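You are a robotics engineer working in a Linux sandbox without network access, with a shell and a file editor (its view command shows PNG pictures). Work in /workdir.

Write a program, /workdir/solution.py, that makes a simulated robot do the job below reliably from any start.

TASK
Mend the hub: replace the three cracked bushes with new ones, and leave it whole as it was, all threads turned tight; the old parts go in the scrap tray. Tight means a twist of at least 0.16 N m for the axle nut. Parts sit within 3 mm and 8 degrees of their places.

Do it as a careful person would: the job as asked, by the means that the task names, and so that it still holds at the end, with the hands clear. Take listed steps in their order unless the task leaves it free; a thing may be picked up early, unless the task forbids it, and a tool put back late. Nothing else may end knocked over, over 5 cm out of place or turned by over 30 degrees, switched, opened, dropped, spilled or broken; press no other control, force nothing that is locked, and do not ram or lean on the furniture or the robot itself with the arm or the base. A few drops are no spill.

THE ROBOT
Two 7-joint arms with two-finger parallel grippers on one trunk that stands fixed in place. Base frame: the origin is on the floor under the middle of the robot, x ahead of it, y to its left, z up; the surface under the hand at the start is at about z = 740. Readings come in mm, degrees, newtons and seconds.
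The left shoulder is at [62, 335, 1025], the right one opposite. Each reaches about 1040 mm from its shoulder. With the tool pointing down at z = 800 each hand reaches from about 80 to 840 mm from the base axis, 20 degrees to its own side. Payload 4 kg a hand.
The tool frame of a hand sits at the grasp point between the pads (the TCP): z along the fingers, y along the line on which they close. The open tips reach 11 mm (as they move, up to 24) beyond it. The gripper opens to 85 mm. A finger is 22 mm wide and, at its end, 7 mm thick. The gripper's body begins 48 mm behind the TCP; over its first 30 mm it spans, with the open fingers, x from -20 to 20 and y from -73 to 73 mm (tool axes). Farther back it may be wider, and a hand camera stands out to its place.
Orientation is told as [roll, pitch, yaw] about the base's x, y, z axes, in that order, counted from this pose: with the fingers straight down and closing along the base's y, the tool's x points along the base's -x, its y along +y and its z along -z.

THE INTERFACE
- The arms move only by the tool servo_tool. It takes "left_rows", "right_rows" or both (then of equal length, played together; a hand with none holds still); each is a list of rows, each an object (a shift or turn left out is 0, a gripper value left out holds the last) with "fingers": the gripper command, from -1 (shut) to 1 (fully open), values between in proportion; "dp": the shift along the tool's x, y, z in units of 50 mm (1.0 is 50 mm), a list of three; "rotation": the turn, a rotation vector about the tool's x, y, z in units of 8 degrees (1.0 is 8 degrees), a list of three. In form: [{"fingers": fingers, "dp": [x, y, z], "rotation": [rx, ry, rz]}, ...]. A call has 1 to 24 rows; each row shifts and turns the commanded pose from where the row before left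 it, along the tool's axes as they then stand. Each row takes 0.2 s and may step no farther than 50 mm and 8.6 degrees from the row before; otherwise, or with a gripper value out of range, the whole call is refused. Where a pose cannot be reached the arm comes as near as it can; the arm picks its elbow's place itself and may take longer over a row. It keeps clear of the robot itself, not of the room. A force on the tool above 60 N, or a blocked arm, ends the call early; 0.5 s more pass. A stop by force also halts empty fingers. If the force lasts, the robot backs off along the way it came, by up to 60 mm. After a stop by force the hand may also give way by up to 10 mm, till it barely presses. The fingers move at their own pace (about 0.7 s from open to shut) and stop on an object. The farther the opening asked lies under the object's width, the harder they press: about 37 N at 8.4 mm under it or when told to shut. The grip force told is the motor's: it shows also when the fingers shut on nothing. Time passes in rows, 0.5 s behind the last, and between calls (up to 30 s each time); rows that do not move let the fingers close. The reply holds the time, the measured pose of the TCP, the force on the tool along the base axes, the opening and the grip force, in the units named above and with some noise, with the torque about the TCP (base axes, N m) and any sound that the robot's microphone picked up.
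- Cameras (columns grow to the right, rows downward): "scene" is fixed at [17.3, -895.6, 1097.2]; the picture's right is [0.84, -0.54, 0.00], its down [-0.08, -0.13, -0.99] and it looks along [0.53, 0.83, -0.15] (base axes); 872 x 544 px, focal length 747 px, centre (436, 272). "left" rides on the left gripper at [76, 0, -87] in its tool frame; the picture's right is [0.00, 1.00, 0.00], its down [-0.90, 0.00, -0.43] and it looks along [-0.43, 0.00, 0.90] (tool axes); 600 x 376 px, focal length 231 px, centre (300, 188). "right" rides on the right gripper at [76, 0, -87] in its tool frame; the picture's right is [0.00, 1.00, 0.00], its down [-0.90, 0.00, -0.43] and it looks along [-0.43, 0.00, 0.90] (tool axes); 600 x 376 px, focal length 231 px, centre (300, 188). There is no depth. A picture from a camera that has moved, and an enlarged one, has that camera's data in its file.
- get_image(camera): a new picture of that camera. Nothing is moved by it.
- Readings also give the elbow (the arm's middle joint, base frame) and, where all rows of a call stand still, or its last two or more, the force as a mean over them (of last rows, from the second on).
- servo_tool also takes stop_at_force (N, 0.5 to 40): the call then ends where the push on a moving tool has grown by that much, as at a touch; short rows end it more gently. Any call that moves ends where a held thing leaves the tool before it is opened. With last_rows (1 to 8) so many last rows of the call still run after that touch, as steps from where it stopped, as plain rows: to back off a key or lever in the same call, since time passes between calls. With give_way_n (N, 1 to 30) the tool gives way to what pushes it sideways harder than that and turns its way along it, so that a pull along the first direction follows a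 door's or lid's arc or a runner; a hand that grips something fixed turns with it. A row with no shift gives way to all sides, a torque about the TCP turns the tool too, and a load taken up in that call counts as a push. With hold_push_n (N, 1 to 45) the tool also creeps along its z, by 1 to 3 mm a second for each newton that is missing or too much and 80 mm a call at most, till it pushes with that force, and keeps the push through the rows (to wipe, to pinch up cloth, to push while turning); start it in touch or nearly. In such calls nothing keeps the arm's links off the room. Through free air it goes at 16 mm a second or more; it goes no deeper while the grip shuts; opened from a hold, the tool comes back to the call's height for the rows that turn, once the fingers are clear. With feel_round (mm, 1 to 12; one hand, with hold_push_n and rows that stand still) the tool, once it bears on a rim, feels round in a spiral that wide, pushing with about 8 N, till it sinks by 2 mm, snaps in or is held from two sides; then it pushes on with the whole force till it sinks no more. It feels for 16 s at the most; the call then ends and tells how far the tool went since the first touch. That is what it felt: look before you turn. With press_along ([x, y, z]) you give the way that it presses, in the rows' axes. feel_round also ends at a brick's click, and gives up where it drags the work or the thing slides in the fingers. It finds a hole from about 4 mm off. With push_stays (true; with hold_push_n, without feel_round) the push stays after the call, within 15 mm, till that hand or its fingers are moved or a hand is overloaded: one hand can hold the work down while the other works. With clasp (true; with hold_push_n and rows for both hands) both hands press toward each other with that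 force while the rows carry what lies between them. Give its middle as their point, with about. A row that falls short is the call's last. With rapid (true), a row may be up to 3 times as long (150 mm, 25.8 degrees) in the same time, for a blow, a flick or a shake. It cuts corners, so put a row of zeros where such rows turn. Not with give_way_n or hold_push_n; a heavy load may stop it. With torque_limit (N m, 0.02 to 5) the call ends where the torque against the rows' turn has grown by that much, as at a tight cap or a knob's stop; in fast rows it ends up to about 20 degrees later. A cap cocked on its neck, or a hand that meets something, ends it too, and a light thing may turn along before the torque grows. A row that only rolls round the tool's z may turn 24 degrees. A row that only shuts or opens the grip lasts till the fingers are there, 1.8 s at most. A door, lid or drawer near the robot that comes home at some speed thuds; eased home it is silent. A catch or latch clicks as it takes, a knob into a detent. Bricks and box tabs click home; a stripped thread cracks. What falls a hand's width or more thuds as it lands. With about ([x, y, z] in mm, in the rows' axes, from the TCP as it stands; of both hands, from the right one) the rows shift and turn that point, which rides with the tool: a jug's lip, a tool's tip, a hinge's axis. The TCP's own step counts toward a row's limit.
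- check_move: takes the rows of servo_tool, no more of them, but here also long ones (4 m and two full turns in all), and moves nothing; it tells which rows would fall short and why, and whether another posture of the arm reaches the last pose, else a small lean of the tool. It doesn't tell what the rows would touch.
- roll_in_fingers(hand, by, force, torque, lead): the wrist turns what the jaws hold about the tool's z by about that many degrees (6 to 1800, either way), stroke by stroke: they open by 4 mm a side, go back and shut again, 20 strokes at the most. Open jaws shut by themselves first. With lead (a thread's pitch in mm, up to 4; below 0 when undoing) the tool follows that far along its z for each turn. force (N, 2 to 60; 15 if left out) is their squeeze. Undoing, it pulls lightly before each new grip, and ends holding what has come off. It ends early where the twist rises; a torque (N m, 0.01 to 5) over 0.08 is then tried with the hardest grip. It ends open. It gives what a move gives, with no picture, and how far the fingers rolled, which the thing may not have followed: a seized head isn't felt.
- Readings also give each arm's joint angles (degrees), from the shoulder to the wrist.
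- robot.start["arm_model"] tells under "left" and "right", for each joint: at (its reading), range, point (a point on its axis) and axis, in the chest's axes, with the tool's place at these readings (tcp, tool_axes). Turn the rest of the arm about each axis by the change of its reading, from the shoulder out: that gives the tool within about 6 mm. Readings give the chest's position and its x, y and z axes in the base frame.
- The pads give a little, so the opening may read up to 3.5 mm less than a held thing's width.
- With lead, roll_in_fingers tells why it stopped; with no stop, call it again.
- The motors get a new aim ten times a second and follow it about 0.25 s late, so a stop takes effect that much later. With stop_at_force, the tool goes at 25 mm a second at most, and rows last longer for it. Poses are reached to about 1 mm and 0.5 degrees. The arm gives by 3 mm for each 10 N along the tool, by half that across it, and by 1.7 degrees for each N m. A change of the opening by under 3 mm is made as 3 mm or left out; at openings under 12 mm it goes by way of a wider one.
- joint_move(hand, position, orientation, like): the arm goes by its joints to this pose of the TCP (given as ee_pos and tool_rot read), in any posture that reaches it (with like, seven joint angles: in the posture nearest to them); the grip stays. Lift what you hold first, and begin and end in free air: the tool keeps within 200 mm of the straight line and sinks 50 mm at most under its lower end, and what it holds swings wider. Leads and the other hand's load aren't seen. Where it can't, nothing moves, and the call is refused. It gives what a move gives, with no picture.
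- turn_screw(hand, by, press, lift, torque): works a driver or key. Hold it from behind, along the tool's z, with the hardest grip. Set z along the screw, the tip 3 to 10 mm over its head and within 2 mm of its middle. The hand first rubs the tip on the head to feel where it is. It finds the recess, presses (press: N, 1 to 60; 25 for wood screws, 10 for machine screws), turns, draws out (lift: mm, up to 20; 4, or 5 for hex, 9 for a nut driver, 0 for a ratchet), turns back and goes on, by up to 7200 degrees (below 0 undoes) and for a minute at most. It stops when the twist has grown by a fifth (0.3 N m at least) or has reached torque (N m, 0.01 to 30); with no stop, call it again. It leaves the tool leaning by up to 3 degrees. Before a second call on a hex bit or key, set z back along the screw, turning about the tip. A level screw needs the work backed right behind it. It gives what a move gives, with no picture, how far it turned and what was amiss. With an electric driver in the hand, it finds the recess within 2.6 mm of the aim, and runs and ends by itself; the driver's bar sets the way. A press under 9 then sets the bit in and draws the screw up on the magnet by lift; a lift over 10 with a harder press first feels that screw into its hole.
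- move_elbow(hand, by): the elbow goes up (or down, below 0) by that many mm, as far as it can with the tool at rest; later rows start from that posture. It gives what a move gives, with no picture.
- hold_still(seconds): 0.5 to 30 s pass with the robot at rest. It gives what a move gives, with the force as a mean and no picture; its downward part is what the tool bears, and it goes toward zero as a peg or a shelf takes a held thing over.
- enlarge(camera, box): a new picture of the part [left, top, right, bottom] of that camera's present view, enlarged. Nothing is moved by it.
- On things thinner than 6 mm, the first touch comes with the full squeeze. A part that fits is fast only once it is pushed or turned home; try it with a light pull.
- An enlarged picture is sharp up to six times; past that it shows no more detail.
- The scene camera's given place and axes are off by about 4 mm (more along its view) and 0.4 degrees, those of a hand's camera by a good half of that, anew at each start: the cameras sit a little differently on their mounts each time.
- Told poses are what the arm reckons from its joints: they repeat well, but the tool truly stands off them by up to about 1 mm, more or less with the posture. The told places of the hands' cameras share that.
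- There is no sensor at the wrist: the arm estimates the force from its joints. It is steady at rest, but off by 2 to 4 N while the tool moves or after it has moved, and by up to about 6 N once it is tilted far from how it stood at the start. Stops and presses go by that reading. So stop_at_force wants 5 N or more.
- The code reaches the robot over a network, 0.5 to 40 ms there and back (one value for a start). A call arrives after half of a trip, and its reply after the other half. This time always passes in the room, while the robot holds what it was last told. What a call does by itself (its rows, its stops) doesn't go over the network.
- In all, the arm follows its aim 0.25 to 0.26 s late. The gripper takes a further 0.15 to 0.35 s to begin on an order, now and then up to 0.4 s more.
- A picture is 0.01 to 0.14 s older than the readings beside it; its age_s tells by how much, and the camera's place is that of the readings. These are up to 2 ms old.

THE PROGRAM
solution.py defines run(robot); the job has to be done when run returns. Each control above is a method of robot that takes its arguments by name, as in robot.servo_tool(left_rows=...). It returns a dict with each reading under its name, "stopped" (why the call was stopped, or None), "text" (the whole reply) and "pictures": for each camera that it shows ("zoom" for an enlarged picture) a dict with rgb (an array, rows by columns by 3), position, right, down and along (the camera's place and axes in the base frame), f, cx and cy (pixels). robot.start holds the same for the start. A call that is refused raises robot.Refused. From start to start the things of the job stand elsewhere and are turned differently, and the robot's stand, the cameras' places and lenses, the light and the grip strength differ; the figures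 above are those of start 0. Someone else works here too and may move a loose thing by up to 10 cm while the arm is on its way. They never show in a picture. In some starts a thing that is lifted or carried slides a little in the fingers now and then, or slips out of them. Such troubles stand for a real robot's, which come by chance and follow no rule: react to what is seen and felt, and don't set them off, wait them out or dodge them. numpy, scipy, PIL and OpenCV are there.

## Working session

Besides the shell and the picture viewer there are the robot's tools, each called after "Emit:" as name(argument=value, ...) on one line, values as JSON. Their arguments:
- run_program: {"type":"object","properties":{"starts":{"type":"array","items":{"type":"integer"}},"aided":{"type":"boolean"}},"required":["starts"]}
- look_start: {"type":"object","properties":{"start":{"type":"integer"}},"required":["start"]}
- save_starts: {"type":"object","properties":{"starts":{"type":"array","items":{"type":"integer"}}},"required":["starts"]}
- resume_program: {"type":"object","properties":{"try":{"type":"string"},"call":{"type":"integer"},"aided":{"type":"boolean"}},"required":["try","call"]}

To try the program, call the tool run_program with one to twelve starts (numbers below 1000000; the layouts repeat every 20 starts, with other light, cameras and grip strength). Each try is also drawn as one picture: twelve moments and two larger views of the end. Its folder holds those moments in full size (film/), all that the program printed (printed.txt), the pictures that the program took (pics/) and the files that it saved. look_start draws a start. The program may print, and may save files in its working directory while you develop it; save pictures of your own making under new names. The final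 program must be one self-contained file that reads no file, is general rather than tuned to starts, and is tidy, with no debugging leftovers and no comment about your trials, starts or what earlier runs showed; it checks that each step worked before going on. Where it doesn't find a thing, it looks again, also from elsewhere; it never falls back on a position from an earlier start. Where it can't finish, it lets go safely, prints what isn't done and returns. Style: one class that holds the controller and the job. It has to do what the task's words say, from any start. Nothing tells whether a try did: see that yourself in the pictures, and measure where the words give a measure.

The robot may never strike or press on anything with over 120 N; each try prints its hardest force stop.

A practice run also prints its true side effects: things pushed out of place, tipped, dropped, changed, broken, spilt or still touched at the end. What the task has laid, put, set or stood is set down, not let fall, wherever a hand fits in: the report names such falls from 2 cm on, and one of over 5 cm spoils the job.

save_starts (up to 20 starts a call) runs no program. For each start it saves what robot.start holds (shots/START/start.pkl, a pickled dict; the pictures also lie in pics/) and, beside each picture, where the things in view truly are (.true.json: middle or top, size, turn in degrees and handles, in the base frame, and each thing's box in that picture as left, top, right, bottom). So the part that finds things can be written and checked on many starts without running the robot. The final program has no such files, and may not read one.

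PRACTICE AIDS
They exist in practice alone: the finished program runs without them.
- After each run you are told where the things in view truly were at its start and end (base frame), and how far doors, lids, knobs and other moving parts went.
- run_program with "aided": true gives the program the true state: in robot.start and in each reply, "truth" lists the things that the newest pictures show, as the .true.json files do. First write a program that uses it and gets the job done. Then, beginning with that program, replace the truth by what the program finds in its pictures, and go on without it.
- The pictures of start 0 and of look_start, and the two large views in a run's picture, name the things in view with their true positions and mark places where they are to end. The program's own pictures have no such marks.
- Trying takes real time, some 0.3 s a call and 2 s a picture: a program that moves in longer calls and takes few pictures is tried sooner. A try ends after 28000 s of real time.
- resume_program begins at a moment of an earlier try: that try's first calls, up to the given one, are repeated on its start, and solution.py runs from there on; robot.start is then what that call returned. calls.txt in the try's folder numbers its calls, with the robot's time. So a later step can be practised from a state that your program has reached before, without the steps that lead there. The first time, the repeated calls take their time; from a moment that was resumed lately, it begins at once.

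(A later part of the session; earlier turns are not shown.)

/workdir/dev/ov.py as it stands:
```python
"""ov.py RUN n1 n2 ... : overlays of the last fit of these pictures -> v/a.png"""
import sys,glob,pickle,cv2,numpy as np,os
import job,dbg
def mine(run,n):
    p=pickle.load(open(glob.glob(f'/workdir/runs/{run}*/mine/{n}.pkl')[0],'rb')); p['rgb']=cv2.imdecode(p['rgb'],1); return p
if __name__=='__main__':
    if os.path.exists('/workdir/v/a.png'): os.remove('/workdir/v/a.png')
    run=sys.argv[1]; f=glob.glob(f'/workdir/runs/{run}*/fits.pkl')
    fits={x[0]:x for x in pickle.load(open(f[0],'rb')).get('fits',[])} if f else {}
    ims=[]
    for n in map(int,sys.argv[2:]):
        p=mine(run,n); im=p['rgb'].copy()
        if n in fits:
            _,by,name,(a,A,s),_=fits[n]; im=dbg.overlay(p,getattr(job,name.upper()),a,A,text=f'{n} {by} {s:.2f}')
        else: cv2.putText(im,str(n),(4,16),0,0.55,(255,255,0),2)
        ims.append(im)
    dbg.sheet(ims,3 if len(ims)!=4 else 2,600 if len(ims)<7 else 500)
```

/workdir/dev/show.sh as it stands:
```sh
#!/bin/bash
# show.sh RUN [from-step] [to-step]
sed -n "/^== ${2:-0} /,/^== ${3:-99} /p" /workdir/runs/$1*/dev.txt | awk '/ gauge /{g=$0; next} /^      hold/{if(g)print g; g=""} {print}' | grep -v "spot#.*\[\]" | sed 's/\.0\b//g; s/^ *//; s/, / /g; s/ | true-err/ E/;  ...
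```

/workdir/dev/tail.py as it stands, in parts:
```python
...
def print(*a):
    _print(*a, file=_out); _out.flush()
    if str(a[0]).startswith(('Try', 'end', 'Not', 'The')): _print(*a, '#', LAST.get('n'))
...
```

Emit:
run_program(starts=[63,64,66,68,70,71,72,74,75,76,77,79], aided=true)

```text
start 63: the program ran to its end; ended at 600 s after 347 calls; force stops 0; side effects: none; picture: runs/029_start63/film.png
truly, at the start (base frame, mm): damper bush middle [557.0, -104.0, 765.0], turned -9.0 degrees; damper bush middle [456.0, 159.0, 765.0], turned 33.0 degrees; damper bush middle [443.0, 26.0, 765.0], turned -56.0 degrees; sprocket carrier middle [453.0, -95.0, 844.0], turned -90.0 degrees; axle collar middle [453.0, -95.0, 876.0], turned -90.0 degrees; thick washer middle [453.0, -95.0, 886.0], turned -90.0 degrees; axle nut middle [453.0, -95.0, 894.0], turned -90.0 degrees; cracked bush middle [482.0, -66.0, 825.0], turned -90.0 degrees; cracked bush middle [424.0, -66.0, 825.0], turned -90.0 degrees; scrap top [333.0, 100.0, 756.0], turned -90.0 degrees; rear hub middle [453.0, -95.0, 828.0], turned -90.0 degrees; scrap tray middle [333.0, 100.0, 767.0], turned -90.0 degrees; rear hub board middle [428.0, -95.0, 750.0], turned -90.0 degrees; blue work shirt middle [544.0, 405.0, 788.0], its own corners (two of the hem, then the upper outer ends) [[550.0, 500.0, 748.0], [561.0, 392.0, 746.0], [428.0, 505.0, 756.0], [614.0, 464.0, 745.0]], the middle of its top edge [493.0, 301.0, 748.0], 12% lying open; rear hub leaflet middle [741.0, -38.0, 873.0], turned -100.0 degrees; orange washing basket middle [520.0, 401.0, 782.0], turned -99.0 degrees
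truly, at the end (base frame, mm): damper bush middle [483.0, -124.0, 825.0], turned -55.0 degrees; damper bush middle [424.0, -66.0, 825.0], turned -56.0 degrees; damper bush middle [482.0, -66.0, 825.0], turned -101.0 degrees; sprocket carrier middle [453.0, -95.0, 844.0], turned -90.0 degrees; axle collar middle [454.0, -95.0, 876.0], turned -90.0 degrees; thick washer middle [454.0, -95.0, 886.0], turned 16.0 degrees; axle nut middle [454.0, -95.0, 894.0], turned 134.0 degrees; cracked bush middle [334.0, 100.0, 769.0], turned -135.0 degrees; cracked bush middle [334.0, 140.0, 769.0], turned -45.0 degrees; cracked bush middle [335.0, 64.0, 769.0], turned -123.0 degrees; scrap top [333.0, 100.0, 756.0], turned -90.0 degrees; rear hub middle [454.0, -95.0, 828.0], turned -90.0 degrees; rear hub board middle [428.0, -95.0, 750.0], turned -90.0 degrees; scrap tray middle [333.0, 100.0, 767.0], turned -90.0 degrees; rear hub leaflet middle [741.0, -38.0, 873.0], turned -100.0 degrees; blue work shirt middle [544.0, 405.0, 788.0], its own corners (two of the hem, then the upper outer ends) [[550.0, 500.0, 748.0], [561.0, 392.0, 746.0], [428.0, 505.0, 756.0], [614.0, 464.0, 745.0]], the middle of its top edge [493.0, 301.0, 748.0], 12% lying open
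The hub is mended. # 347
end call 347 t 599.8 real 594 # 347

start 64: the program ran to its end; ended at 663 s after 359 calls; force stops 0; side effects: none; picture: runs/029_start64/film.png
truly, at the start (base frame, mm): damper bush middle [653.0, 112.0, 765.0], turned 45.0 degrees; damper bush middle [663.0, 58.0, 765.0], turned 45.0 degrees; damper bush middle [673.0, -124.0, 765.0], turned -119.0 degrees; sprocket carrier middle [553.0, -95.0, 844.0], turned -90.0 degrees; axle collar middle [553.0, -95.0, 876.0], turned -90.0 degrees; thick washer middle [553.0, -95.0, 886.0], turned -90.0 degrees; axle nut middle [553.0, -95.0, 894.0], turned -90.0 degrees; scrap top [433.0, 100.0, 756.0], turned -90.0 degrees; scrap tray middle [433.0, 100.0, 767.0], turned -90.0 degrees; rear hub middle [553.0, -95.0, 828.0], turned -90.0 degrees; rear hub board middle [528.0, -95.0, 750.0], turned -90.0 degrees
truly, at the end (base frame, mm): damper bush middle [525.0, -66.0, 825.0], turned -60.0 degrees; damper bush middle [582.0, -124.0, 825.0], turned -180.0 degrees; damper bush middle [582.0, -65.0, 825.0], turned 151.0 degrees; sprocket carrier middle [554.0, -95.0, 844.0], turned -90.0 degrees; axle collar middle [553.0, -94.0, 876.0], turned -166.0 degrees; thick washer middle [553.0, -94.0, 886.0], turned -91.0 degrees; axle nut middle [553.0, -95.0, 894.0], turned 111.0 degrees; cracked bush middle [433.0, 100.0, 769.0], turned -135.0 degrees; cracked bush middle [434.0, 65.0, 769.0], turned -45.0 degrees; cracked bush middle [433.0, 137.0, 769.0], turned -120.0 degrees; scrap top [433.0, 100.0, 756.0], turned -90.0 degrees; rear hub middle [553.0, -95.0, 828.0], turned -90.0 degrees; rear hub board middle [528.0, -95.0, 750.0], turned -90.0 degrees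; scrap tray middle [433.0, 100.0, 767.0], turned -90.0 degrees; rear hub leaflet middle [833.0, -119.0, 873.0], turned -83.0 degrees
The hub is mended. # 359
end call 359 t 662.9 real 627 # 359

start 66: the program ran to its end; ended at 606 s after 366 calls; force stops 0; side effects: none; picture: runs/029_start66/film.png
truly, at the start (base frame, mm): damper bush middle [574.0, 20.0, 765.0], turned 16.0 degrees; damper bush middle [343.0, 23.0, 765.0], turned -99.0 degrees; damper bush middle [491.0, 189.0, 765.0], turned 125.0 degrees; sprocket carrier middle [453.0, 5.0, 844.0], turned -90.0 degrees; axle collar middle [453.0, 5.0, 876.0], turned -90.0 degrees; thick washer middle [453.0, 5.0, 886.0], turned -90.0 degrees; axle nut middle [453.0, 5.0, 894.0], turned -90.0 degrees; cracked bush middle [424.0, 34.0, 825.0], turned -90.0 degrees; scrap top [333.0, 200.0, 756.0], turned -90.0 degrees; scrap tray middle [333.0, 200.0, 767.0], turned -90.0 degrees; rear hub middle [453.0, 5.0, 828.0], turned -90.0 degrees; rear hub board middle [428.0, 5.0, 750.0], turned -90.0 degrees; rear hub leaflet middle [751.0, 56.0, 873.0], turned -83.0 degrees
truly, at the end (base frame, mm): damper bush middle [482.0, -24.0, 825.0], turned 1.0 degrees; damper bush middle [482.0, 34.0, 825.0], turned 172.0 degrees; damper bush middle [424.0, 34.0, 825.0], turned -159.0 degrees; sprocket carrier middle [453.0, 5.0, 844.0], turned -90.0 degrees; axle collar middle [453.0, 5.0, 876.0], turned -90.0 degrees; thick washer middle [453.0, 5.0, 886.0], turned -90.0 degrees; axle nut middle [453.0, 5.0, 894.0], turned 81.0 degrees; cracked bush middle [333.0, 201.0, 769.0], turned -135.0 degrees; cracked bush middle [333.0, 239.0, 769.0], turned -45.0 degrees; cracked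 bush middle [333.0, 165.0, 769.0], turned -120.0 degrees; scrap top [334.0, 201.0, 756.0], turned -90.0 degrees; rear hub middle [453.0, 5.0, 828.0], turned -90.0 degrees; rear hub board middle [428.0, 5.0, 750.0], turned -90.0 degrees; scrap tray middle [334.0, 201.0, 767.0], turned -90.0 degrees; blue work shirt middle [518.0, 543.0, 788.0], its own corners (two of the hem, then the upper outer ends) [[511.0, 637.0, 748.0], [537.0, 532.0, 746.0], [389.0, 625.0, 756.0], [579.0, 611.0, 745.0]], the middle of its top edge [483.0, 432.0, 748.0], 12% lying open; orange washing basket middle [495.0, 535.0, 782.0], turned -91.0 degrees
The hub is mended. # 366
end call 366 t 605.7 real 566 # 366

start 68: the program ran to its end; ended at 701 s after 340 calls; force stops 0; side effects: none; picture: runs/029_start68/film.png
truly, at the start (base frame, mm): damper bush middle [504.0, 256.0, 753.0], turned 178.0 degrees; damper bush middle [621.0, 0.0, 765.0], turned 147.0 degrees; damper bush middle [565.0, 89.0, 765.0], turned 120.0 degrees; sprocket carrier middle [503.0, -45.0, 844.0], turned -90.0 degrees; axle collar middle [503.0, -45.0, 876.0], turned -90.0 degrees; thick washer middle [503.0, -45.0, 886.0], turned -90.0 degrees; axle nut middle [503.0, -45.0, 894.0], turned -90.0 degrees; scrap top [404.0, 127.0, 756.0], turned -86.0 degrees; rear hub middle [503.0, -45.0, 828.0], turned -90.0 degrees; scrap tray middle [404.0, 127.0, 767.0], turned -86.0 degrees; rear hub board middle [478.0, -45.0, 750.0], turned -90.0 degrees; rear hub leaflet middle [793.0, -64.0, 873.0], turned -79.0 degrees
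truly, at the end (base frame, mm): damper bush middle [532.0, -74.0, 825.0], turned -137.0 degrees; damper bush middle [532.0, -16.0, 825.0], turned 42.0 degrees; damper bush middle [474.0, -16.0, 825.0], turned -163.0 degrees; sprocket carrier middle [502.0, -45.0, 844.0], turned -90.0 degrees; axle collar middle [503.0, -45.0, 876.0], turned -105.0 degrees; thick washer middle [503.0, -45.0, 886.0], turned -90.0 degrees; axle nut middle [503.0, -45.0, 894.0], turned 119.0 degrees; cracked bush middle [404.0, 127.0, 769.0], turned -135.0 degrees; cracked bush middle [402.0, 166.0, 769.0], turned -45.0 degrees; cracked bush middle [406.0, 92.0, 769.0], turned -120.0 degrees; scrap top [404.0, 127.0, 756.0], turned -86.0 degrees; rear hub middle [503.0, -45.0, 828.0], turned -90.0 degrees; rear hub board middle [478.0, -45.0, 750.0], turned -90.0 degrees; scrap tray middle [404.0, 127.0, 767.0], turned -86.0 degrees; rear hub leaflet middle [793.0, -64.0, 873.0], turned -79.0 degrees
The hub is mended. # 340
end call 340 t 700.6 real 626 # 340

start 70: the program ran to its end; ended at 634 s after 361 calls; force stops 0; side effects: none; picture: runs/029_start70/film.png
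truly, at the start (base frame, mm): damper bush middle [467.0, 163.0, 765.0], turned -168.0 degrees; damper bush middle [553.0, 148.0, 765.0], turned 95.0 degrees; damper bush middle [575.0, 89.0, 765.0], turned 151.0 degrees; sprocket carrier middle [453.0, -95.0, 844.0], turned -90.0 degrees; axle collar middle [453.0, -95.0, 876.0], turned -90.0 degrees; thick washer middle [453.0, -95.0, 886.0], turned -90.0 degrees; axle nut middle [453.0, -95.0, 894.0], turned -90.0 degrees; cracked bush middle [482.0, -66.0, 825.0], turned -90.0 degrees; cracked bush middle [424.0, -66.0, 825.0], turned -90.0 degrees; scrap top [333.0, 100.0, 756.0], turned -90.0 degrees; rear hub middle [453.0, -95.0, 828.0], turned -90.0 degrees; rear hub board middle [428.0, -95.0, 750.0], turned -90.0 degrees; scrap tray middle [333.0, 100.0, 767.0], turned -90.0 degrees
truly, at the end (base frame, mm): damper bush middle [483.0, -65.0, 825.0], turned 147.0 degrees; damper bush middle [424.0, -65.0, 825.0], turned 170.0 degrees; damper bush middle [482.0, -124.0, 825.0], turned 137.0 degrees; sprocket carrier middle [453.0, -95.0, 844.0], turned -90.0 degrees; axle collar middle [453.0, -94.0, 876.0], turned -92.0 degrees; thick washer middle [453.0, -95.0, 886.0], turned 28.0 degrees; axle nut middle [453.0, -95.0, 894.0], turned 129.0 degrees; cracked bush middle [333.0, 101.0, 769.0], turned -136.0 degrees; cracked bush middle [333.0, 140.0, 769.0], turned -45.0 degrees; cracked bush middle [333.0, 65.0, 769.0], turned -120.0 degrees; scrap top [333.0, 101.0, 756.0], turned -90.0 degrees; rear hub middle [453.0, -95.0, 828.0], turned -90.0 degrees; rear hub board middle [428.0, -95.0, 750.0], turned -90.0 degrees; scrap tray middle [333.0, 101.0, 767.0], turned -90.0 degrees; rear hub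 leaflet middle [744.0, -21.0, 873.0], turned -92.0 degrees
The hub is mended. # 361
end call 361 t 634.0 real 600 # 361

start 71: the program ran to its end; ended at 645 s after 357 calls; force stops 0; side effects: none; picture: runs/029_start71/film.png
truly, at the start (base frame, mm): damper bush middle [630.0, 34.0, 765.0], turned 178.0 degrees; damper bush middle [502.0, 87.0, 765.0], turned -26.0 degrees; damper bush middle [390.0, -132.0, 765.0], turned -5.0 degrees; sprocket carrier middle [503.0, -145.0, 844.0], turned -90.0 degrees; axle collar middle [503.0, -145.0, 876.0], turned -90.0 degrees; thick washer middle [503.0, -145.0, 886.0], turned -90.0 degrees; axle nut middle [503.0, -145.0, 894.0], turned -90.0 degrees; scrap top [383.0, 50.0, 756.0], turned -90.0 degrees; scrap tray middle [383.0, 50.0, 767.0], turned -90.0 degrees; rear hub middle [503.0, -145.0, 828.0], turned -90.0 degrees; rear hub board middle [478.0, -145.0, 750.0], turned -90.0 degrees
truly, at the end (base frame, mm): damper bush middle [532.0, -175.0, 825.0], turned 149.0 degrees; damper bush middle [474.0, -116.0, 825.0], turned 48.0 degrees; damper bush middle [532.0, -116.0, 825.0], turned -96.0 degrees; sprocket carrier middle [503.0, -146.0, 844.0], turned -90.0 degrees; axle collar middle [503.0, -145.0, 876.0], turned -91.0 degrees; thick washer middle [503.0, -145.0, 886.0], turned -89.0 degrees; axle nut middle [503.0, -145.0, 894.0], turned 108.0 degrees; cracked bush middle [383.0, 52.0, 769.0], turned -135.0 degrees; cracked bush middle [383.0, 88.0, 769.0], turned -45.0 degrees; cracked bush middle [384.0, 13.0, 769.0], turned -120.0 degrees; scrap top [383.0, 50.0, 756.0], turned -90.0 degrees; rear hub middle [503.0, -145.0, 828.0], turned -90.0 degrees;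 rear hub board middle [478.0, -145.0, 750.0], turned -90.0 degrees; scrap tray middle [383.0, 50.0, 767.0], turned -90.0 degrees; rear hub leaflet middle [765.0, -119.0, 873.0], turned -88.0 degrees
The hub is mended. # 357
end call 357 t 644.6 real 619 # 357

start 72: the program ran to its end; ended at 595 s after 348 calls; force stops 0; side effects: none; picture: runs/029_start72/film.png
truly, at the start (base frame, mm): damper bush middle [611.0, 160.0, 765.0], turned 132.0 degrees; damper bush middle [534.0, 89.0, 765.0], turned 61.0 degrees; damper bush middle [616.0, 33.0, 765.0], turned -46.0 degrees; sprocket carrier middle [503.0, -45.0, 844.0], turned -90.0 degrees; axle collar middle [503.0, -45.0, 876.0], turned -90.0 degrees; thick washer middle [503.0, -45.0, 886.0], turned -90.0 degrees; axle nut middle [503.0, -45.0, 894.0], turned -90.0 degrees; cracked bush middle [474.0, -16.0, 825.0], turned -90.0 degrees; scrap top [383.0, 150.0, 756.0], turned -90.0 degrees; scrap tray middle [383.0, 150.0, 767.0], turned -90.0 degrees; rear hub middle [503.0, -45.0, 828.0], turned -90.0 degrees
truly, at the end (base frame, mm): damper bush middle [532.0, -17.0, 825.0], turned -48.0 degrees; damper bush middle [474.0, -16.0, 825.0], turned 122.0 degrees; damper bush middle [532.0, -75.0, 825.0], turned -31.0 degrees; sprocket carrier middle [503.0, -46.0, 844.0], turned -90.0 degrees; axle collar middle [503.0, -45.0, 876.0], turned -105.0 degrees; thick washer middle [503.0, -46.0, 886.0], turned -90.0 degrees; axle nut middle [503.0, -46.0, 894.0], turned 119.0 degrees; cracked bush middle [384.0, 150.0, 769.0], turned -135.0 degrees; cracked bush middle [383.0, 189.0, 769.0], turned -45.0 degrees; cracked bush middle [384.0, 113.0, 769.0], turned -120.0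 degrees; scrap top [383.0, 149.0, 756.0], turned -90.0 degrees; rear hub middle [503.0, -46.0, 828.0], turned -90.0 degrees; rear hub board middle [478.0, -46.0, 750.0], turned -90.0 degrees; scrap tray middle [383.0, 149.0, 767.0], turned -90.0 degrees; rear hub leaflet middle [797.0, -28.0, 873.0], turned -96.0 degrees
The hub is mended. # 348
end call 348 t 595.5 real 563 # 348

start 74: the program ran to its end; ended at 618 s after 375 calls; force stops 0; side effects: none; picture: runs/029_start74/film.png
truly, at the start (base frame, mm): damper bush middle [553.0, 67.0, 765.0], turned 88.0 degrees; damper bush middle [487.0, 219.0, 765.0], turned -112.0 degrees; damper bush middle [615.0, -26.0, 765.0], turned -111.0 degrees; sprocket carrier middle [503.0, -45.0, 844.0], turned -90.0 degrees; axle collar middle [503.0, -45.0, 876.0], turned -90.0 degrees; thick washer middle [503.0, -45.0, 886.0], turned -90.0 degrees; axle nut middle [503.0, -45.0, 894.0], turned -90.0 degrees; cracked bush middle [532.0, -16.0, 825.0], turned -90.0 degrees; cracked bush middle [474.0, -16.0, 825.0], turned -90.0 degrees; scrap top [426.0, 101.0, 756.0], turned 8.0 degrees; rear hub middle [503.0, -45.0, 828.0], turned -90.0 degrees; rear hub board middle [478.0, -45.0, 750.0], turned -90.0 degrees; scrap tray middle [426.0, 101.0, 767.0], turned 8.0 degrees
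truly, at the end (base frame, mm): damper bush middle [532.0, -16.0, 825.0], turned 88.0 degrees; damper bush middle [532.0, -74.0, 825.0], turned -112.0 degrees; damper bush middle [474.0, -16.0, 825.0], turned -141.0 degrees; sprocket carrier middle [503.0, -45.0, 844.0], turned -90.0 degrees; axle collar middle [503.0, -45.0, 876.0], turned -104.0 degrees; thick washer middle [503.0, -45.0, 886.0], turned -90.0 degrees; axle nut middle [503.0, -45.0, 894.0], turned 117.0 degrees; cracked bush middle [427.0, 101.0, 769.0], turned -75.0 degrees; cracked bush middle [391.0, 95.0, 769.0], turned -120.0 degrees; cracked bush middle [463.0, 106.0, 769.0], turned -9.0 degrees; scrap top [426.0, 101.0, 756.0], turned 8.0 degrees; rear hub middle [503.0, -45.0, 828.0], turned -90.0 degrees; rear hub board middle [478.0, -45.0, 750.0], turned -90.0 degrees; scrap tray middle [426.0, 101.0, 767.0], turned 8.0 degrees; rear hub leaflet middle [779.0, -27.0, 873.0], turned -92.0 degrees; blue work shirt middle [604.0, 498.0, 788.0], its own corners (two of the hem, then the upper outer ends) [[623.0, 591.0, 748.0], [620.0, 482.0, 746.0], [501.0, 611.0, 756.0], [681.0, 548.0, 745.0]], the middle of its top edge [541.0, 400.0, 748.0], 12% lying open
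The hub is mended. # 375
end call 375 t 618.3 real 600 # 375

start 75: the program ran to its end; ended at 2903 s after 1507 calls; force stops 0; side effects: none; picture: runs/029_start75/film.png
truly, at the start (base frame, mm): damper bush middle [692.0, 162.0, 754.0], turned 0.0 degrees; damper bush middle [721.0, -178.0, 765.0], turned -160.0 degrees; damper bush middle [633.0, 151.0, 753.0], turned 74.0 degrees; sprocket carrier middle [603.0, -145.0, 844.0], turned -90.0 degrees; axle collar middle [603.0, -145.0, 876.0], turned -90.0 degrees; thick washer middle [603.0, -145.0, 886.0], turned -90.0 degrees; axle nut middle [603.0, -145.0, 894.0], turned -90.0 degrees; scrap top [507.0, 32.0, 756.0], turned -38.0 degrees; scrap tray middle [507.0, 32.0, 767.0], turned -38.0 degrees; rear hub middle [603.0, -145.0, 828.0], turned -90.0 degrees
truly, at the end (base frame, mm): damper bush middle [692.0, 162.0, 754.0], turned 0.0 degrees; damper bush middle [470.0, -211.0, 765.0], turned 140.0 degrees; damper bush middle [636.0, -113.0, 825.0], turned 113.0 degrees; damper bush middle [577.0, -171.0, 825.0], turned -90.0 degrees; sprocket carrier middle [648.0, -346.0, 776.0], turned -90.0 degrees; axle collar middle [506.0, -283.0, 760.0], turned -90.0 degrees; thick washer middle [450.0, -315.0, 754.0], turned -105.0 degrees; axle nut middle [459.0, -258.0, 758.0], turned 134.0 degrees; cracked bush middle [511.0, 33.0, 769.0], turned -90.0 degrees; cracked bush middle [481.0, 56.0, 769.0], turned -180.0 degrees; cracked bush middle [539.0, 11.0, 769.0], turned -75.0 degrees; scrap top [510.0, 34.0, 756.0], turned -38.0 degrees; rear hub middle [607.0, -142.0, 828.0], turned -90.0 degrees; rear hub board middle [581.0, -143.0, 750.0], turned -90.0 degrees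; scrap tray middle [510.0, 34.0, 767.0], turned -38.0 degrees; rear hub leaflet middle [872.0, -60.0, 873.0], turned -93.0 degrees
Trying to fit new bush 1: the hand met something on its way down # 320
Trying to fit new bush 1: the new bush doesn't get to its place # 543
Trying to fit new bush 1: the new bush doesn't get to its place # 796
Trying to fit new bush 1: the new bush doesn't get to its place # 1057
Trying to fit new bush 1: the new bush doesn't get to its place # 1290
Trying to fit new bush 1: the new bush doesn't get to its place # 1506
Not done: fit new bush 1; fit new bush 2; fit new bush 3; put the carrier back; put the collar back; put the washer back; tighten the nut; see cracked bush 1 in the tray; see cracked bush 2 in the tray; see cracked bush 3 in the tray # 1507
end call 1507 t 2902.7 real 3518 # 1507

start 76: the program ran to its end; ended at 603 s after 366 calls; force stops 0; side effects: none; picture: runs/029_start76/film.png
truly, at the start (base frame, mm): damper bush middle [564.0, -132.0, 765.0], turned 178.0 degrees; damper bush middle [416.0, 174.0, 765.0], turned 171.0 degrees; damper bush middle [565.0, 128.0, 765.0], turned -28.0 degrees; sprocket carrier middle [453.0, -95.0, 844.0], turned -90.0 degrees; axle collar middle [453.0, -95.0, 876.0], turned -90.0 degrees; thick washer middle [453.0, -95.0, 886.0], turned -90.0 degrees; axle nut middle [453.0, -95.0, 894.0], turned -90.0 degrees; scrap top [333.0, 100.0, 756.0], turned -90.0 degrees; scrap tray middle [333.0, 100.0, 767.0], turned -90.0 degrees; rear hub middle [453.0, -95.0, 828.0], turned -90.0 degrees; blue work shirt middle [524.0, 428.0, 788.0], its own corners (two of the hem, then the upper outer ends) [[497.0, 519.0, 748.0], [544.0, 422.0, 746.0], [380.0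, 481.0, 756.0], [569.0, 508.0, 745.0]], the middle of its top edge [513.0, 313.0, 748.0], 12% lying open; orange washing basket middle [503.0, 416.0, 782.0], turned -79.0 degrees; rear hub board middle [428.0, -95.0, 750.0], turned -90.0 degrees
truly, at the end (base frame, mm): damper bush middle [482.0, -66.0, 825.0], turned 103.0 degrees; damper bush middle [483.0, -124.0, 825.0], turned 84.0 degrees; damper bush middle [425.0, -67.0, 825.0], turned -118.0 degrees; sprocket carrier middle [453.0, -95.0, 844.0], turned -90.0 degrees; axle collar middle [454.0, -95.0, 876.0], turned -120.0 degrees; thick washer middle [453.0, -95.0, 886.0], turned 16.0 degrees; axle nut middle [453.0, -95.0, 894.0], turned 135.0 degrees; cracked bush middle [334.0, 100.0, 769.0], turned -135.0 degrees; cracked bush middle [333.0, 138.0, 769.0], turned -45.0 degrees; cracked bush middle [333.0, 64.0, 769.0], turned -120.0 degrees; scrap top [333.0, 100.0, 756.0], turned -90.0 degrees; rear hub middle [453.0, -95.0, 828.0], turned -90.0 degrees; rear hub board middle [428.0, -95.0, 750.0], turned -90.0 degrees; scrap tray middle [333.0, 100.0, 767.0], turned -90.0 degrees; blue work shirt middle [524.0, 428.0, 788.0], its own corners (two of the hem, then the upper outer ends) [[497.0, 519.0, 748.0], [544.0, 422.0, 746.0], [380.0, 481.0, 756.0], [569.0, 508.0, 745.0]], the middle of its top edge [513.0, 313.0, 748.0], 12% lying open; rear hub leaflet middle [735.0, -135.0, 873.0], turned -83.0 degrees
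The hub is mended. # 366
end call 366 t 602.6 real 548 # 366

start 77: the program ran to its end; ended at 597 s after 345 calls; force stops 0; side effects: none; picture: runs/029_start77/film.png
truly, at the start (base frame, mm): damper bush middle [629.0, -43.0, 765.0], turned -158.0 degrees; damper bush middle [560.0, 23.0, 765.0], turned 178.0 degrees; damper bush middle [578.0, 122.0, 765.0], turned -144.0 degrees; sprocket carrier middle [503.0, -145.0, 844.0], turned -90.0 degrees; axle collar middle [503.0, -145.0, 876.0], turned -90.0 degrees; thick washer middle [503.0, -145.0, 886.0], turned -90.0 degrees; axle nut middle [503.0, -145.0, 894.0], turned -90.0 degrees; scrap top [383.0, 50.0, 756.0], turned -90.0 degrees; rear hub middle [503.0, -145.0, 828.0], turned -90.0 degrees; scrap tray middle [383.0, 50.0, 767.0], turned -90.0 degrees; rear hub board middle [478.0, -145.0, 750.0], turned -90.0 degrees
truly, at the end (base frame, mm): damper bush middle [532.0, -116.0, 825.0], turned 99.0 degrees; damper bush middle [474.0, -116.0, 825.0], turned -106.0 degrees; damper bush middle [532.0, -174.0, 825.0], turned -128.0 degrees; sprocket carrier middle [502.0, -145.0, 844.0], turned -90.0 degrees; axle collar middle [502.0, -144.0, 876.0], turned -93.0 degrees; thick washer middle [503.0, -145.0, 886.0], turned -90.0 degrees; axle nut middle [503.0, -145.0, 894.0], turned 109.0 degrees; cracked bush middle [383.0, 51.0, 769.0], turned -140.0 degrees; cracked bush middle [382.0, 87.0, 769.0], turned -45.0 degrees; cracked bush middle [382.0, 14.0, 769.0], turned -120.0 degrees; scrap top [383.0, 50.0, 756.0], turned -90.0 degrees; rear hub middle [503.0, -145.0, 828.0], turned -90.0 degrees; rear hub board middle [478.0, -145.0, 750.0], turned -90.0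 degrees; scrap tray middle [383.0, 50.0, 767.0], turned -90.0 degrees; rear hub leaflet middle [785.0, -154.0, 873.0], turned -95.0 degrees
The hub is mended. # 345
end call 345 t 597.2 real 578 # 345

start 79: the program ran to its end; ended at 719 s after 415 calls; force stops 0; side effects: none; picture: runs/029_start79/film.png
truly, at the start (base frame, mm): damper bush middle [431.0, 204.0, 754.0], turned -2.0 degrees; damper bush middle [537.0, 23.0, 765.0], turned 145.0 degrees; damper bush middle [584.0, -12.0, 765.0], turned 180.0 degrees; sprocket carrier middle [453.0, -95.0, 844.0], turned -90.0 degrees; axle collar middle [453.0, -95.0, 876.0], turned -90.0 degrees; thick washer middle [453.0, -95.0, 886.0], turned -90.0 degrees; axle nut middle [453.0, -95.0, 894.0], turned -90.0 degrees; cracked bush middle [424.0, -66.0, 825.0], turned -90.0 degrees; scrap top [333.0, 100.0, 756.0], turned -90.0 degrees; rear hub middle [453.0, -95.0, 828.0], turned -90.0 degrees; rear hub board middle [428.0, -95.0, 750.0], turned -90.0 degrees; scrap tray middle [333.0, 100.0, 767.0], turned -90.0 degrees; rear hub leaflet middle [751.0, -114.0, 873.0], turned -95.0 degrees
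truly, at the end (base frame, mm): damper bush middle [482.0, -124.0, 825.0], turned 78.0 degrees; damper bush middle [482.0, -66.0, 825.0], turned 112.0 degrees; damper bush middle [424.0, -66.0, 825.0], turned 150.0 degrees; sprocket carrier middle [453.0, -95.0, 844.0], turned -90.0 degrees; axle collar middle [453.0, -95.0, 876.0], turned -120.0 degrees; thick washer middle [453.0, -95.0, 886.0], turned 32.0 degrees; axle nut middle [453.0, -95.0, 894.0], turned 129.0 degrees; cracked bush middle [333.0, 101.0, 769.0], turned -135.0 degrees; cracked bush middle [333.0, 137.0, 769.0], turned -45.0 degrees; cracked bush middle [333.0, 65.0, 769.0], turned -120.0 degrees; scrap top [333.0, 100.0, 756.0], turned -90.0 degrees; rear hub middle [453.0, -95.0, 828.0], turned -90.0 degrees; rear hub board middle [428.0, -95.0, 750.0], turned -90.0 degrees; scrap tray middle [333.0, 100.0, 767.0], turned -90.0 degrees; rear hub leaflet middle [751.0, -114.0, 873.0], turned -95.0 degrees
Trying to tighten the nut: the nut left the fingers # 368
The hub is mended. # 415
end call 415 t 719.4 real 679 # 415
```

```bash
cd /workdir/dev
./show.sh 029_start75 1 12 130 | grep -v "^spot" | head -120
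```

```text
== 1 measure the axle call 12 t 15.6 real 14
fit#15 calibrate nut [599.1 -142.9 893.8] d [-3.6 7.8 0] yaw 0.2 tilt 0 score 0.66 E [-3.9 2.1 -0.2]
fit#15 calibrate nut [598.9 -145.3 897.6] d [-0.3 -2.5 3.9] yaw 0.3 tilt 0 score 0.85 E [-4.1 -0.3 3.6]
fit#17 calibrate nut [602.1 -150.1 893.8] d [-0.6 0.5 0] yaw 0.4 tilt 0 score 0.73 E [-0.9 -5.1 -0.2]
fit#17 calibrate nut [603.8 -149.6 897.4] d [1.7 0.5 3.7] yaw 0.2 tilt 0 score 0.94 E [0.8 -4.6 3.4]
fit#19 calibrate nut [606.4 -143.9 893.8] d [3.7 6.7 0] yaw 0.2 tilt 0 score 0.68 E [3.4 1.1 -0.2]
fit#19 calibrate nut [605 -143.1 897.4] d [-1.4 0.9 3.6] yaw -0.4 tilt 0 score 0.85 E [2 1.9 3.4]
mount [-0.08 -3.8 3.71] hub [602.57 -145.98 844]
== 2 undo the nut call 19 t 28.3 real 21
fit#21 look_at nut [602.9 -146.2 893.3] d [0.3 -0.2 -0.4] yaw -0 tilt 0 score 0.90 E [-0.1 -1.2 -0.7]
== 3 lay the nut aside call 42 t 130 real 142
fit#45 gauge nut [457.3 -262.4 792.3] d [0 0 0] yaw -16.9 tilt 0.4 score 0.99 E [0.3 -1.4 -0.7]
hold [-0.4 -0 22.8] pitch 0 -> [-1.2 -0.8 22.5] pitch 0.3
touch#48 in set_down dz 5.3 F [-1.4 2.1 2.3]
fit#52 look_at nut [455.9 -261.5 757.8] d [-0.5 0.2 0] yaw -16.5 tilt 0 score 0.97 E [-0.1 -0.5 -0.2]
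== 4 lay the washer aside call 52 t 140.6 real 151
fit#55 look_at washer [603.1 -146.4 884.9] d [0.5 -0.4 -1.1] yaw 0 tilt 0 score 0.80 E [0.1 -0.4 -1.1]
fit#63 gauge washer [447.6 -319.3 790.9] d [0 -0 -0] yaw -15.1 tilt 0.2 score 0.96 E [-0.4 -1.3 -1.1]
hold [0.2 -0 19.6] pitch 0.2 -> [-0.1 -0.7 19.6] pitch 0.1
touch#66 in set_down dz 6.2 F [-0.1 1.6 1.3]
fit#70 look_at washer [447 -318.5 754] d [-0.5 0.3 0] yaw -15.1 tilt 0 score 0.92 E [-1 -0.5 0]
== 5 lay the collar aside call 70 t 164.1 real 170
fit#74 look_at collar [603.2 -146.6 874.7] d [0.6 -0.7 -1.3] yaw 0 tilt 0 score 0.72 E [0.2 -0.6 -1.3]
fit#83 gauge collar [504.1 -287.3 794.5] d [-0 0 0] yaw -0 tilt 0.3 score 0.95 E [1.1 -1.3 -1.5]
hold [-0.1 -0 19.9] pitch 0 -> [-0.7 -0.7 20.5] pitch -0.3
touch#86 in set_down dz 4 F [-0.2 2 2.3]
fit#90 look_at collar [503.4 -286.2 760] d [-0.9 0.9 0] yaw -0.4 tilt 0 score 0.84 E [-0.6 -0.2 0]
== 6 take the carrier off call 90 t 185.8 real 185
fit#92 look_at carrier [603.2 -146.3 843.5] d [0.6 -0.3 -0.5] yaw 0.2 tilt 0 score 0.79 E [0.2 -0.3 -0.5]
fit#94 look_at carrier [602.8 -146.1 843.8] d [-0.3 0.1 0.3] yaw 0.1 tilt 0 score 0.78 E [-0.2 -0.1 -0.2]
fit#103 gauge carrier [645.1 -349.4 810] d [0 0 -0] yaw 0.1 tilt 0.2 score 0.75 E [0.1 -0.4 -1]
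hold [-0 -0 30.5] pitch 0 -> [-0.3 0.1 31.1] pitch -0.1
touch#106 in set_down dz 5.4 F [-0.1 1 -3.4]
fit#110 look_at carrier [645 -348.6 776] d [0 0.6 0] yaw 0.2 tilt 0 score 0.84 E [-0 -0.6 0]
== 7 inspect the bushes call 110 t 208.4 real 203
== 8 scrap cracked bush 1 call 112 t 212.5 real 205
fit#114 look_at bush [631.3 -118.2 824] d [-0.5 -1.2 -1] yaw 0 tilt 0 score 0.77 E [-0.7 -1.2 -1]
fit#122 tray_stands tray [505.8 30.5 767] d [-0.6 4.9 0] yaw -38.1 tilt 0 score 0.70 E [-1.2 -1.5 0]
fit#124 gauge bush [478.3 51.2 804.9] d [0 -0 0] yaw -89.7 tilt 0.3 score 0.82 E [-0.7 -0.8 -1.1]
hold [-0.2 0 26.1] pitch -0.1 -> [1.1 0.9 26.3] pitch -0.3
touch#127 in set_down dz 4.5 F [0.4 0.6 1.7]
fit#131 look_at bush [477.6 52.4 769] d [0.4 -0.6 0] yaw -89.7 tilt 0 score 0.84 E [-0.4 -0.6 0]
fit#132 tray_stands tray [505.7 30.8 767] d [-0.1 0.4 0] yaw -37.6 tilt 0 score 0.63 E [-1.3 -1.2 0]
== 9 scrap cracked bush 2 call 132 t 234.1 real 221
fit#135 look_at bush [573.2 -117 823.9] d [-0.7 0.2 -1.1] yaw 0 tilt 0 score 0.56 E [-0.8 -0 -1.1]
fit#143 tray_stands tray [507.1 30.3 767] d [1.4 -0.5 0] yaw -38.5 tilt 0 score 0.57 E [0.1 -1.7 0]
fit#145 gauge bush [534.7 8.4 803.3] d [0 0 0] yaw 15 tilt 0.1 score 0.87 E [-0.3 -0.6 -0.7]
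hold [0.1 0 26] pitch -0.1 -> [-0.1 0.6 26.2] pitch 0.1
touch#148 in set_down dz 4.5 F [-0.1 0.8 0.5]
fit#152 look_at bush [535.5 7.8 769] d [0.1 -0.4 0] yaw 15 tilt 0 score 0.84 E [-0.5 -1.2 0]
fit#153 tray_stands tray [507.9 31.2 767] d [0.8 0.9 0] yaw -40.1 tilt 0 score 0.59 E [0.9 -0.8 0]
== 10 scrap cracked bush 3 call 153 t 254.9 real 238
fit#155 look_at bush [631.5 -175.2 824.6] d [-0.5 -0.1 -0.4] yaw 0 tilt 0 score 0.71 E [-0.5 -0.2 -0.4]
fit#163 tray_stands tray [506.9 29.8 767] d [-1 -1.4 0] yaw -37.7 tilt 0 score 0.57 E [-0.1 -2.2 0]
fit#165 gauge bush [506.5 29.7 803.1] d [0 0 0] yaw -0 tilt 0.1 score 0.84 E [-0.5 -0.3 -0.9]
hold [-0.3 0 25.5] pitch 0.2 -> [-0.5 0.8 26.1] pitch 0.1
touch#168 in set_down dz 5 F [-0.4 1.2 1.2]
fit#172 look_at bush [508.1 29.6 769] d [0.5 -0.3 0] yaw 0.5 tilt 0 score 0.78 E [0.1 -1.4 0]
fit#173 tray_stands tray [508.4 29.1 767] d [1.5 -0.8 0] yaw -38.3 tilt 0 score 0.62 E [1.4 -2.9 0]
== 11 fit new bush 1 call 173 t 275.4 real 257
fit#176 look_at bush [623.7 153 753] d [-7.2 5.8 0] yaw 0 tilt 0 score 0.06 E [11.7 -55 0]
fit#179 find_tray tray [508.4 27.6 767] d [-5 -1 0] yaw -39.2 tilt 0 score 1.00 E [1.4 -4.4 0]
fit#188 look_at bush [611.2 207.2 753] d [0.9 3 0] yaw 0 tilt 0 score 0.89 E [-0.8 -0.8 0]
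fit#196 gauge bush [629.3 -120.1 853] d [0 0 0] yaw -224.7 tilt 0.2 score 0.84 E [-1.7 -2.1 -1]
hold [2.4 0 29] pitch -16.1 -> [-0.1 0.5 30.8] pitch -16
touch#201 in insert dz 16.6 F [0.8 1.3 0.5]
fit#207 look_at bush [627.3 -123.4 825] d [-2.5 -1.4 0] yaw -208.8 tilt 0 score 0.36 E [-3.7 -5.4 -7]
fit#209 look_at bush [631.1 -118.7 834.1] d [-0.7 -1.6 9.1] yaw 0 tilt 0 score 0.37 E [0.1 -0.7 2.1]
fit#211 find_tray tray [509 27.4 767] d [-2.6 -1.1 0] yaw -38.4 tilt 0 score 1.02 E [2 -4.6 0]
fit#219 look_at bush [634.7 -117.6 839] d [5.8 4.2 0] yaw 0 tilt 0 score 0.29 E [3.7 0.4 7]
fit#229 look_at bush [720.5 -179.5 765] d [0.2 0.6 0] yaw 0 tilt 0 score 0.89 E [-0.5 -0.5 0]
fit#238 gauge bush [631.8 -116.7 851.4] d [0 0 0] yaw -74.7 tilt 0.1 score 0.87 E [-0.2 0.3 -1.6]
hold [-0.4 -0 26.1] pitch 0.1 -> [-0.6 -0.2 27] pitch 0.1
touch#241 in insert dz 28.5 F [-0.9 1.9 1.9]
fit#245 gauge bush [632 -117.9 849.8] d [0 0 0] yaw -73.7 tilt 0.4 score 0.90 E [0 -0.9 -1.2]
hold [-0.6 -0.2 27] pitch 0.1 -> [-0.1 -0.5 25.7] pitch -0
touch#248 in insert dz 16.8 F [-0.6 1.2 0.2]
fit#252 gauge bush [630.4 -124.7 854.7] d [0.7 1.6 -3.9] yaw -139.5 tilt 110.4 score 0.27 E [-2.6 -3.7 -8.3]
hold [-0.1 -0.5 25.7] pitch -0 -> [-0.1 -0.5 25.7] pitch -0
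fit#256 gauge bush [470.2 -214 810.6] d [0 0 0] yaw -74.7 tilt 0.6 score 0.69 E [0.2 -0 -1.4]
hold [-0.1 -0.5 25.7] pitch -0 -> [1.3 -0.3 13.1] pitch -0.5
touch#259 in set_down dz 4.5 F [-0.5 1.8 2.2]
fit#263 look_at bush [470.1 -212.7 765] d [-0.7 -0.7 0] yaw -74.7 tilt 0 score 0.85 E [0.1 -0.7 0]
fit#272 gauge bush [632.4 -116.6 851.1] d [0 0 0] yaw -74.8 tilt 0.4 score 0.83 E [0.4 -0.6 -0.9]
hold [0.1 0 26.1] pitch -0.1 -> [-0.7 -0.4 27.5] pitch -0.1
touch#275 in insert dz 28.2 F [0.6 1.5 1.9]
fit#279 gauge bush [629.2 -116 849.9] d [0 0 0] yaw -73.7 tilt 0.7 score 0.77 E [0.2 0 -1.1]
hold [-0.7 -0.4 27.5] pitch -0.1 -> [-0.5 -0.3 26.1] pitch -0
touch#282 in insert dz 14.6 F [1.1 1.1 1.7]
fit#286 gauge bush [627.5 -119.8 856.2] d [-0 -0 0] yaw -129.5 tilt 99 score 0.20 E [-0.5 -1.8 -6.8]
hold [-0.5 -0.3 26.1] pitch -0 -> [-0.5 -0.3 26.1] pitch -0
fit#290 gauge bush [468 -214.5 812.7] d [-0 -0 0] yaw -74.8 tilt 0.3 score 0.72 E [0 -0.5 -1.3]
hold [-0.5 -0.3 26.1] pitch -0 -> [2.5 -0.2 11.9] pitch 0.2
touch#293 in set_down dz 4.7 F [0.5 2.2 2]
fit#297 look_at bush [469.1 -212.1 765] d [-0.5 -0.9 0] yaw -74.8 tilt 0 score 0.84 E [-0.9 -1.1 0]
fit#306 gauge bush [632.9 -115.9 852.2] d [-0 -0 0] yaw -74.8 tilt 0.2 score 0.83 E [-0.1 0.1 -0.8]
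hold [-0.2 -0 25.8] pitch -0.1 -> [-1.2 -0.4 27.2] pitch -0.4
touch#311 in insert dz 28.6 F [-1.8 1.6 1.7]
fit#315 gauge bush [631.8 -117 850.8] d [0 0 -0] yaw -89.7 tilt 2.2 score 0.65 E [-0.2 -1 -0.2]
hold [-1.2 -0.4 27.2] pitch -0.4 -> [-0.3 -0.6 24.8] pitch -2.9
touch#319 in travel dz 4.6 F [0.6 2 1.7]
Trying to fit new bush 1: the hand met something on its way down
fit#322 gauge bush [630.9 -119.4 852.5] d [0 0 0] yaw 75.6 tilt 0.2 score 0.88 E [-1.1 -1.4 -1.5]
hold [-0.3 -0.6 24.8] pitch -2.9 -> [-2.4 0.6 25.6] pitch -2.7
touch#325 in insert dz 24.5 F [-0.4 -0.5 1.6]
fit#329 gauge bush [629.8 -117.1 851.3] d [0 0 0] yaw 74.8 tilt 0.5 score 0.81 E [-1.2 -1.1 -1.7]
hold [-2.4 0.6 25.6] pitch -2.7 -> [-4.7 0.6 20.9] pitch -2.3
fit#333 gauge bush [470 -210.4 799.6] d [0 0 0] yaw 75.3 tilt 0.4 score 0.91 E [-1 -1.4 -1.4]
hold [-4.7 0.6 20.9] pitch -2.3 -> [-4.9 0.6 20.7] pitch -1.9
touch#336 in set_down dz 4.6 F [-1.1 0.6 2]
fit#340 look_at bush [471.5 -211 765] d [1.3 0.5 0] yaw 75.3 tilt 0 score 0.86 E [-0.5 -1 0]
fit#349 gauge bush [631.7 -118.6 851.6] d [0 0 0] yaw 75.3 tilt 0.1 score 0.85 E [-0.3 -1.6 -1.4]
hold [0.6 -0 26.7] pitch -0 -> [0.1 0.5 28.1] pitch -0.1
touch#352 in insert dz 28.9 F [-1 1.1 1.2]
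fit#356 gauge bush [629.9 -116.7 850] d [0 0 0] yaw 75.9 tilt 0.2 score 0.80 E [-1.1 -0.7 -1]
hold [0.1 0.5 28.1] pitch -0.1 -> [0.2 0.6 26.6] pitch -0.6
touch#359 in insert dz 13.1 F [-1.8 0.9 2.2]
fit#365 gauge bush [629.6 -118.4 843.4] d [-1.7 -1.1 -4.1] yaw 15 tilt 105.6 score 0.23 E [-3.4 -1.4 18.4]
hold [0.2 0.6 26.6] pitch -0.6 -> [0.2 0.6 26.6] pitch -0.6
fit#369 gauge bush [470.9 -210.2 801.6] d [0 0.1 0.1] yaw 41.6 tilt 78.1 score 0.09 E [3.9 1.8 -14.4]
```

```bash
cd /workdir/dev; sed -n '/^197 /,/^210 /p' ../runs/029_start75/trace.txt | cut -c1-250; grep -E "fit#(196|207|209|219)" ../runs/029_start75/dev.txt | tail -4; python3 - <<'EOF'
import ov
for n in (196,207,209,238,245,272,356):
    p=ov.mine('029_start75',n)
    print(n,[(t['name'][:7],t['centre'],t['tilt']) for t in p['truth'] if ('damper' in t['name'] or t['name']=='rear hub') and 'centre' in t])
EOF
python3 ov.py 029_start75 196 207 209
```

```text
197 servo_tool 3 [] t 312.2 p [635.4, -112.9, 958.1] r [0.2, -16.1, -135.2] F [0.4, -0.5, -1.1] w 28.0 J [23, 67, -7, 12, 13, 117, 23]  
      travel goal [635.9, -113.0, 958.6, -135.0, -16.1] err [-0.5, 0.1, -0.5] [-0.1, -0.1, -0.1]
198 servo_tool 5 [] t 313.8 p [635.4, -109.5, 881.5] r [0.3, -15.8, -120.3] F [-0.2, 0.8, 0.5] w 28.0 J [22, 63, -11, 35, 18, 96, 31]  
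      settle goal [635.7, -109.4, 880.6, -120.0, -16.0] err [-0.3, -0.1, 0.9] [-0.0, -0.3, -0.2]
199 servo_tool 2 [('stop_at_force', 10)] t 314.7 p [635.5, -109.7, 875.6] r [0.3, -15.8, -120.4] F [0.1, 1.1, 1.5] w 28.0 J [22, 63, -11, 36, 18, 95, 31]  
      travel goal [635.7, -109.4, 875.6, -120.0, -16.0] err [-0.2, -0.3, -0.0] [-0.0, -0.3, -0.3]
200 servo_tool 1 [] t 315.4 p [636.0, -109.6, 872.8] r [0.0, -16.2, -119.8] F [-0.1, 1.3, 0.5] w 28.0 J [23, 64, -11, 35, 18, 96, 31]  
      settle goal [635.7, -109.4, 872.6, -120.0, -16.0] err [0.3, -0.2, 0.2] [-0.2, 0.1, 0.2]
201 servo_tool 15 [('stop_at_force', 6)] t 317.4 p [635.7, -108.8, 867.2] r [-0.4, -15.9, -120.2] F [0.8, 1.3, 0.5] w 28.0 J [22, 64, -11, 35, 18, 95, 31] stopped in row 8 (right hand): the force on the tool changed by as much as was asked; the comma
      insert goal [635.7, -109.4, 850.6, -120.0, -16.0] err [0.0, 0.6, 16.6] [0.2, 0.3, -0.3]
202 servo_tool 2 [('hold_push_n', 8), ('feel_round', 3.5)] t 321.5 p [633.5, -114.3, 860.0] r [0.1, -16.0, -119.2] F [1.1, 2.1, 2.6] w 28.0 J [22, 63, -11, 39, 18, 92, 31] stopped in row 2 (right hand): it sank and bears again, or is held from two si
203 servo_tool 1 [] t 322.8 p [633.4, -114.3, 859.9] r [0.1, -16.0, -119.2] F [0.4, 2.4, 1.6] w 39.5 J [22, 63, -11, 39, 18, 92, 31]  
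204 servo_tool 2 [] t 323.7 p [633.7, -114.0, 894.7] r [0.1, -15.9, -119.2] F [0.6, 0.1, -1.3] w 39.5 J [22, 61, -11, 36, 18, 97, 32]  
      release goal [633.5, -114.3, 895.0, -119.2, -16.0] err [0.2, 0.3, -0.3] [0.0, -0.1, -0.0]
205 servo_tool 5 [] t 325.3 p [630.1, -121.8, 905.8] r [0.0, 0.2, -134.5] F [-0.3, 2.0, -0.9] w 39.5 J [14, 48, -13, 61, 10, 72, 19]  
      settle goal [629.8, -122.0, 906.0, -134.2, 0.0] err [0.3, 0.2, -0.2] [0.1, -0.1, -0.3]
206 servo_tool 4 [('stop_at_force', 10)] t 326.6 p [629.2, -122.1, 885.6] r [-0.1, 0.1, -133.9] F [-1.6, 0.4, 2.0] w 39.5 J [14, 49, -13, 63, 10, 70, 20]  
      travel goal [629.8, -122.0, 886.1, -134.2, 0.0] err [-0.6, -0.1, -0.5] [0.1, 0.0, 0.3]
208 servo_tool 1 [] t 327.4 p [632.3, -117.0, 886.4] r [0.0, 0.1, -133.9] F [-1.3, 0.5, 0.4] w 39.5 J [14, 49, -13, 61, 10, 70, 20]  
      settle goal [631.8, -117.1, 886.1, -134.2, 0.0] err [0.5, 0.1, 0.3] [0.1, -0.1, 0.3]
210 servo_tool 10 [] t 330.1 p [548.0, -147.4, 1068.0] r [0.0, 12.9, -179.8] F [-0.3, 0.6, -1.3] w 84.7 J [21, 20, -3, 79, 7, 69, -26]  
    fit#196 gauge bush [629.3, -120.1, 853.0] d [0.0, 0.0, 0.0] yaw -224.7 tilt 0.2 score 0.84 | true-err [-1.7, -2.1, -1.0] tyaw -152.0 ttilt 0
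    fit#207 look_at bush [627.3, -123.4, 825.0] d [-2.5, -1.4, 0.0] yaw -208.8 tilt 0.0 score 0.36 | true-err [-3.7, -5.4, -7.0] tyaw -137.0 ttilt 13
    fit#209 look_at bush [631.1, -118.7, 834.1] d [-0.7, -1.6, 9.1] yaw 0.0 tilt 0.0 score 0.37 | true-err [0.1, -0.7, 2.1] tyaw -137.0 ttilt 13
    fit#219 look_at bush [634.7, -117.6, 839.0] d [5.8, 4.2, 0.0] yaw 0.0 tilt 0.0 score 0.29 | true-err [3.7, 0.4, 7.0] tyaw -137.0 ttilt 13
196 [('damper ', [692.0, 162.0, 754.0], 90), ('damper ', [721.0, -179.0, 765.0], 0), ('damper ', [631.0, -118.0, 854.0], 0), ('damper ', [574.0, -175.0, 825.0], 0), ('rear hu', [603.0, -146.0, 828.0], 0)]
207 [('damper ', [692.0, 162.0, 754.0], 90), ('damper ', [721.0, -179.0, 765.0], 0), ('damper ', [631.0, -118.0, 832.0], 13), ('damper ', [574.0, -175.0, 825.0], 0), ('rear hu', [603.0, -146.0, 828.0], 0)]
209 [('damper ', [692.0, 162.0, 754.0], 90), ('damper ', [721.0, -179.0, 765.0], 0), ('damper ', [631.0, -118.0, 832.0], 13), ('damper ', [574.0, -175.0, 825.0], 0), ('rear hu', [603.0, -146.0, 828.0], 0)]
238 [('damper ', [692.0, 162.0, 754.0], 90), ('damper ', [632.0, -117.0, 853.0], 1), ('damper ', [632.0, -116.0, 825.0], 0), ('damper ', [574.0, -175.0, 825.0], 0), ('rear hu', [603.0, -146.0, 828.0], 0)]
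245 [('damper ', [692.0, 162.0, 754.0], 90), ('damper ', [632.0, -117.0, 851.0], 0), ('damper ', [632.0, -117.0, 825.0], 0), ('damper ', [574.0, -175.0, 825.0], 0), ('rear hu', [603.0, -146.0, 828.0], 0)]
272 [('damper ', [692.0, 162.0, 754.0], 90), ('damper ', [632.0, -116.0, 852.0], 1), ('damper ', [632.0, -116.0, 825.0], 0), ('damper ', [574.0, -174.0, 825.0], 0), ('rear hu', [603.0, -146.0, 828.0], 0)]
356 [('damper ', [692.0, 162.0, 754.0], 90), ('damper ', [631.0, -116.0, 851.0], 0), ('damper ', [632.0, -117.0, 825.0], 0), ('damper ', [574.0, -174.0, 825.0], 0), ('rear hu', [603.0, -145.0, 828.0], 0)]
```

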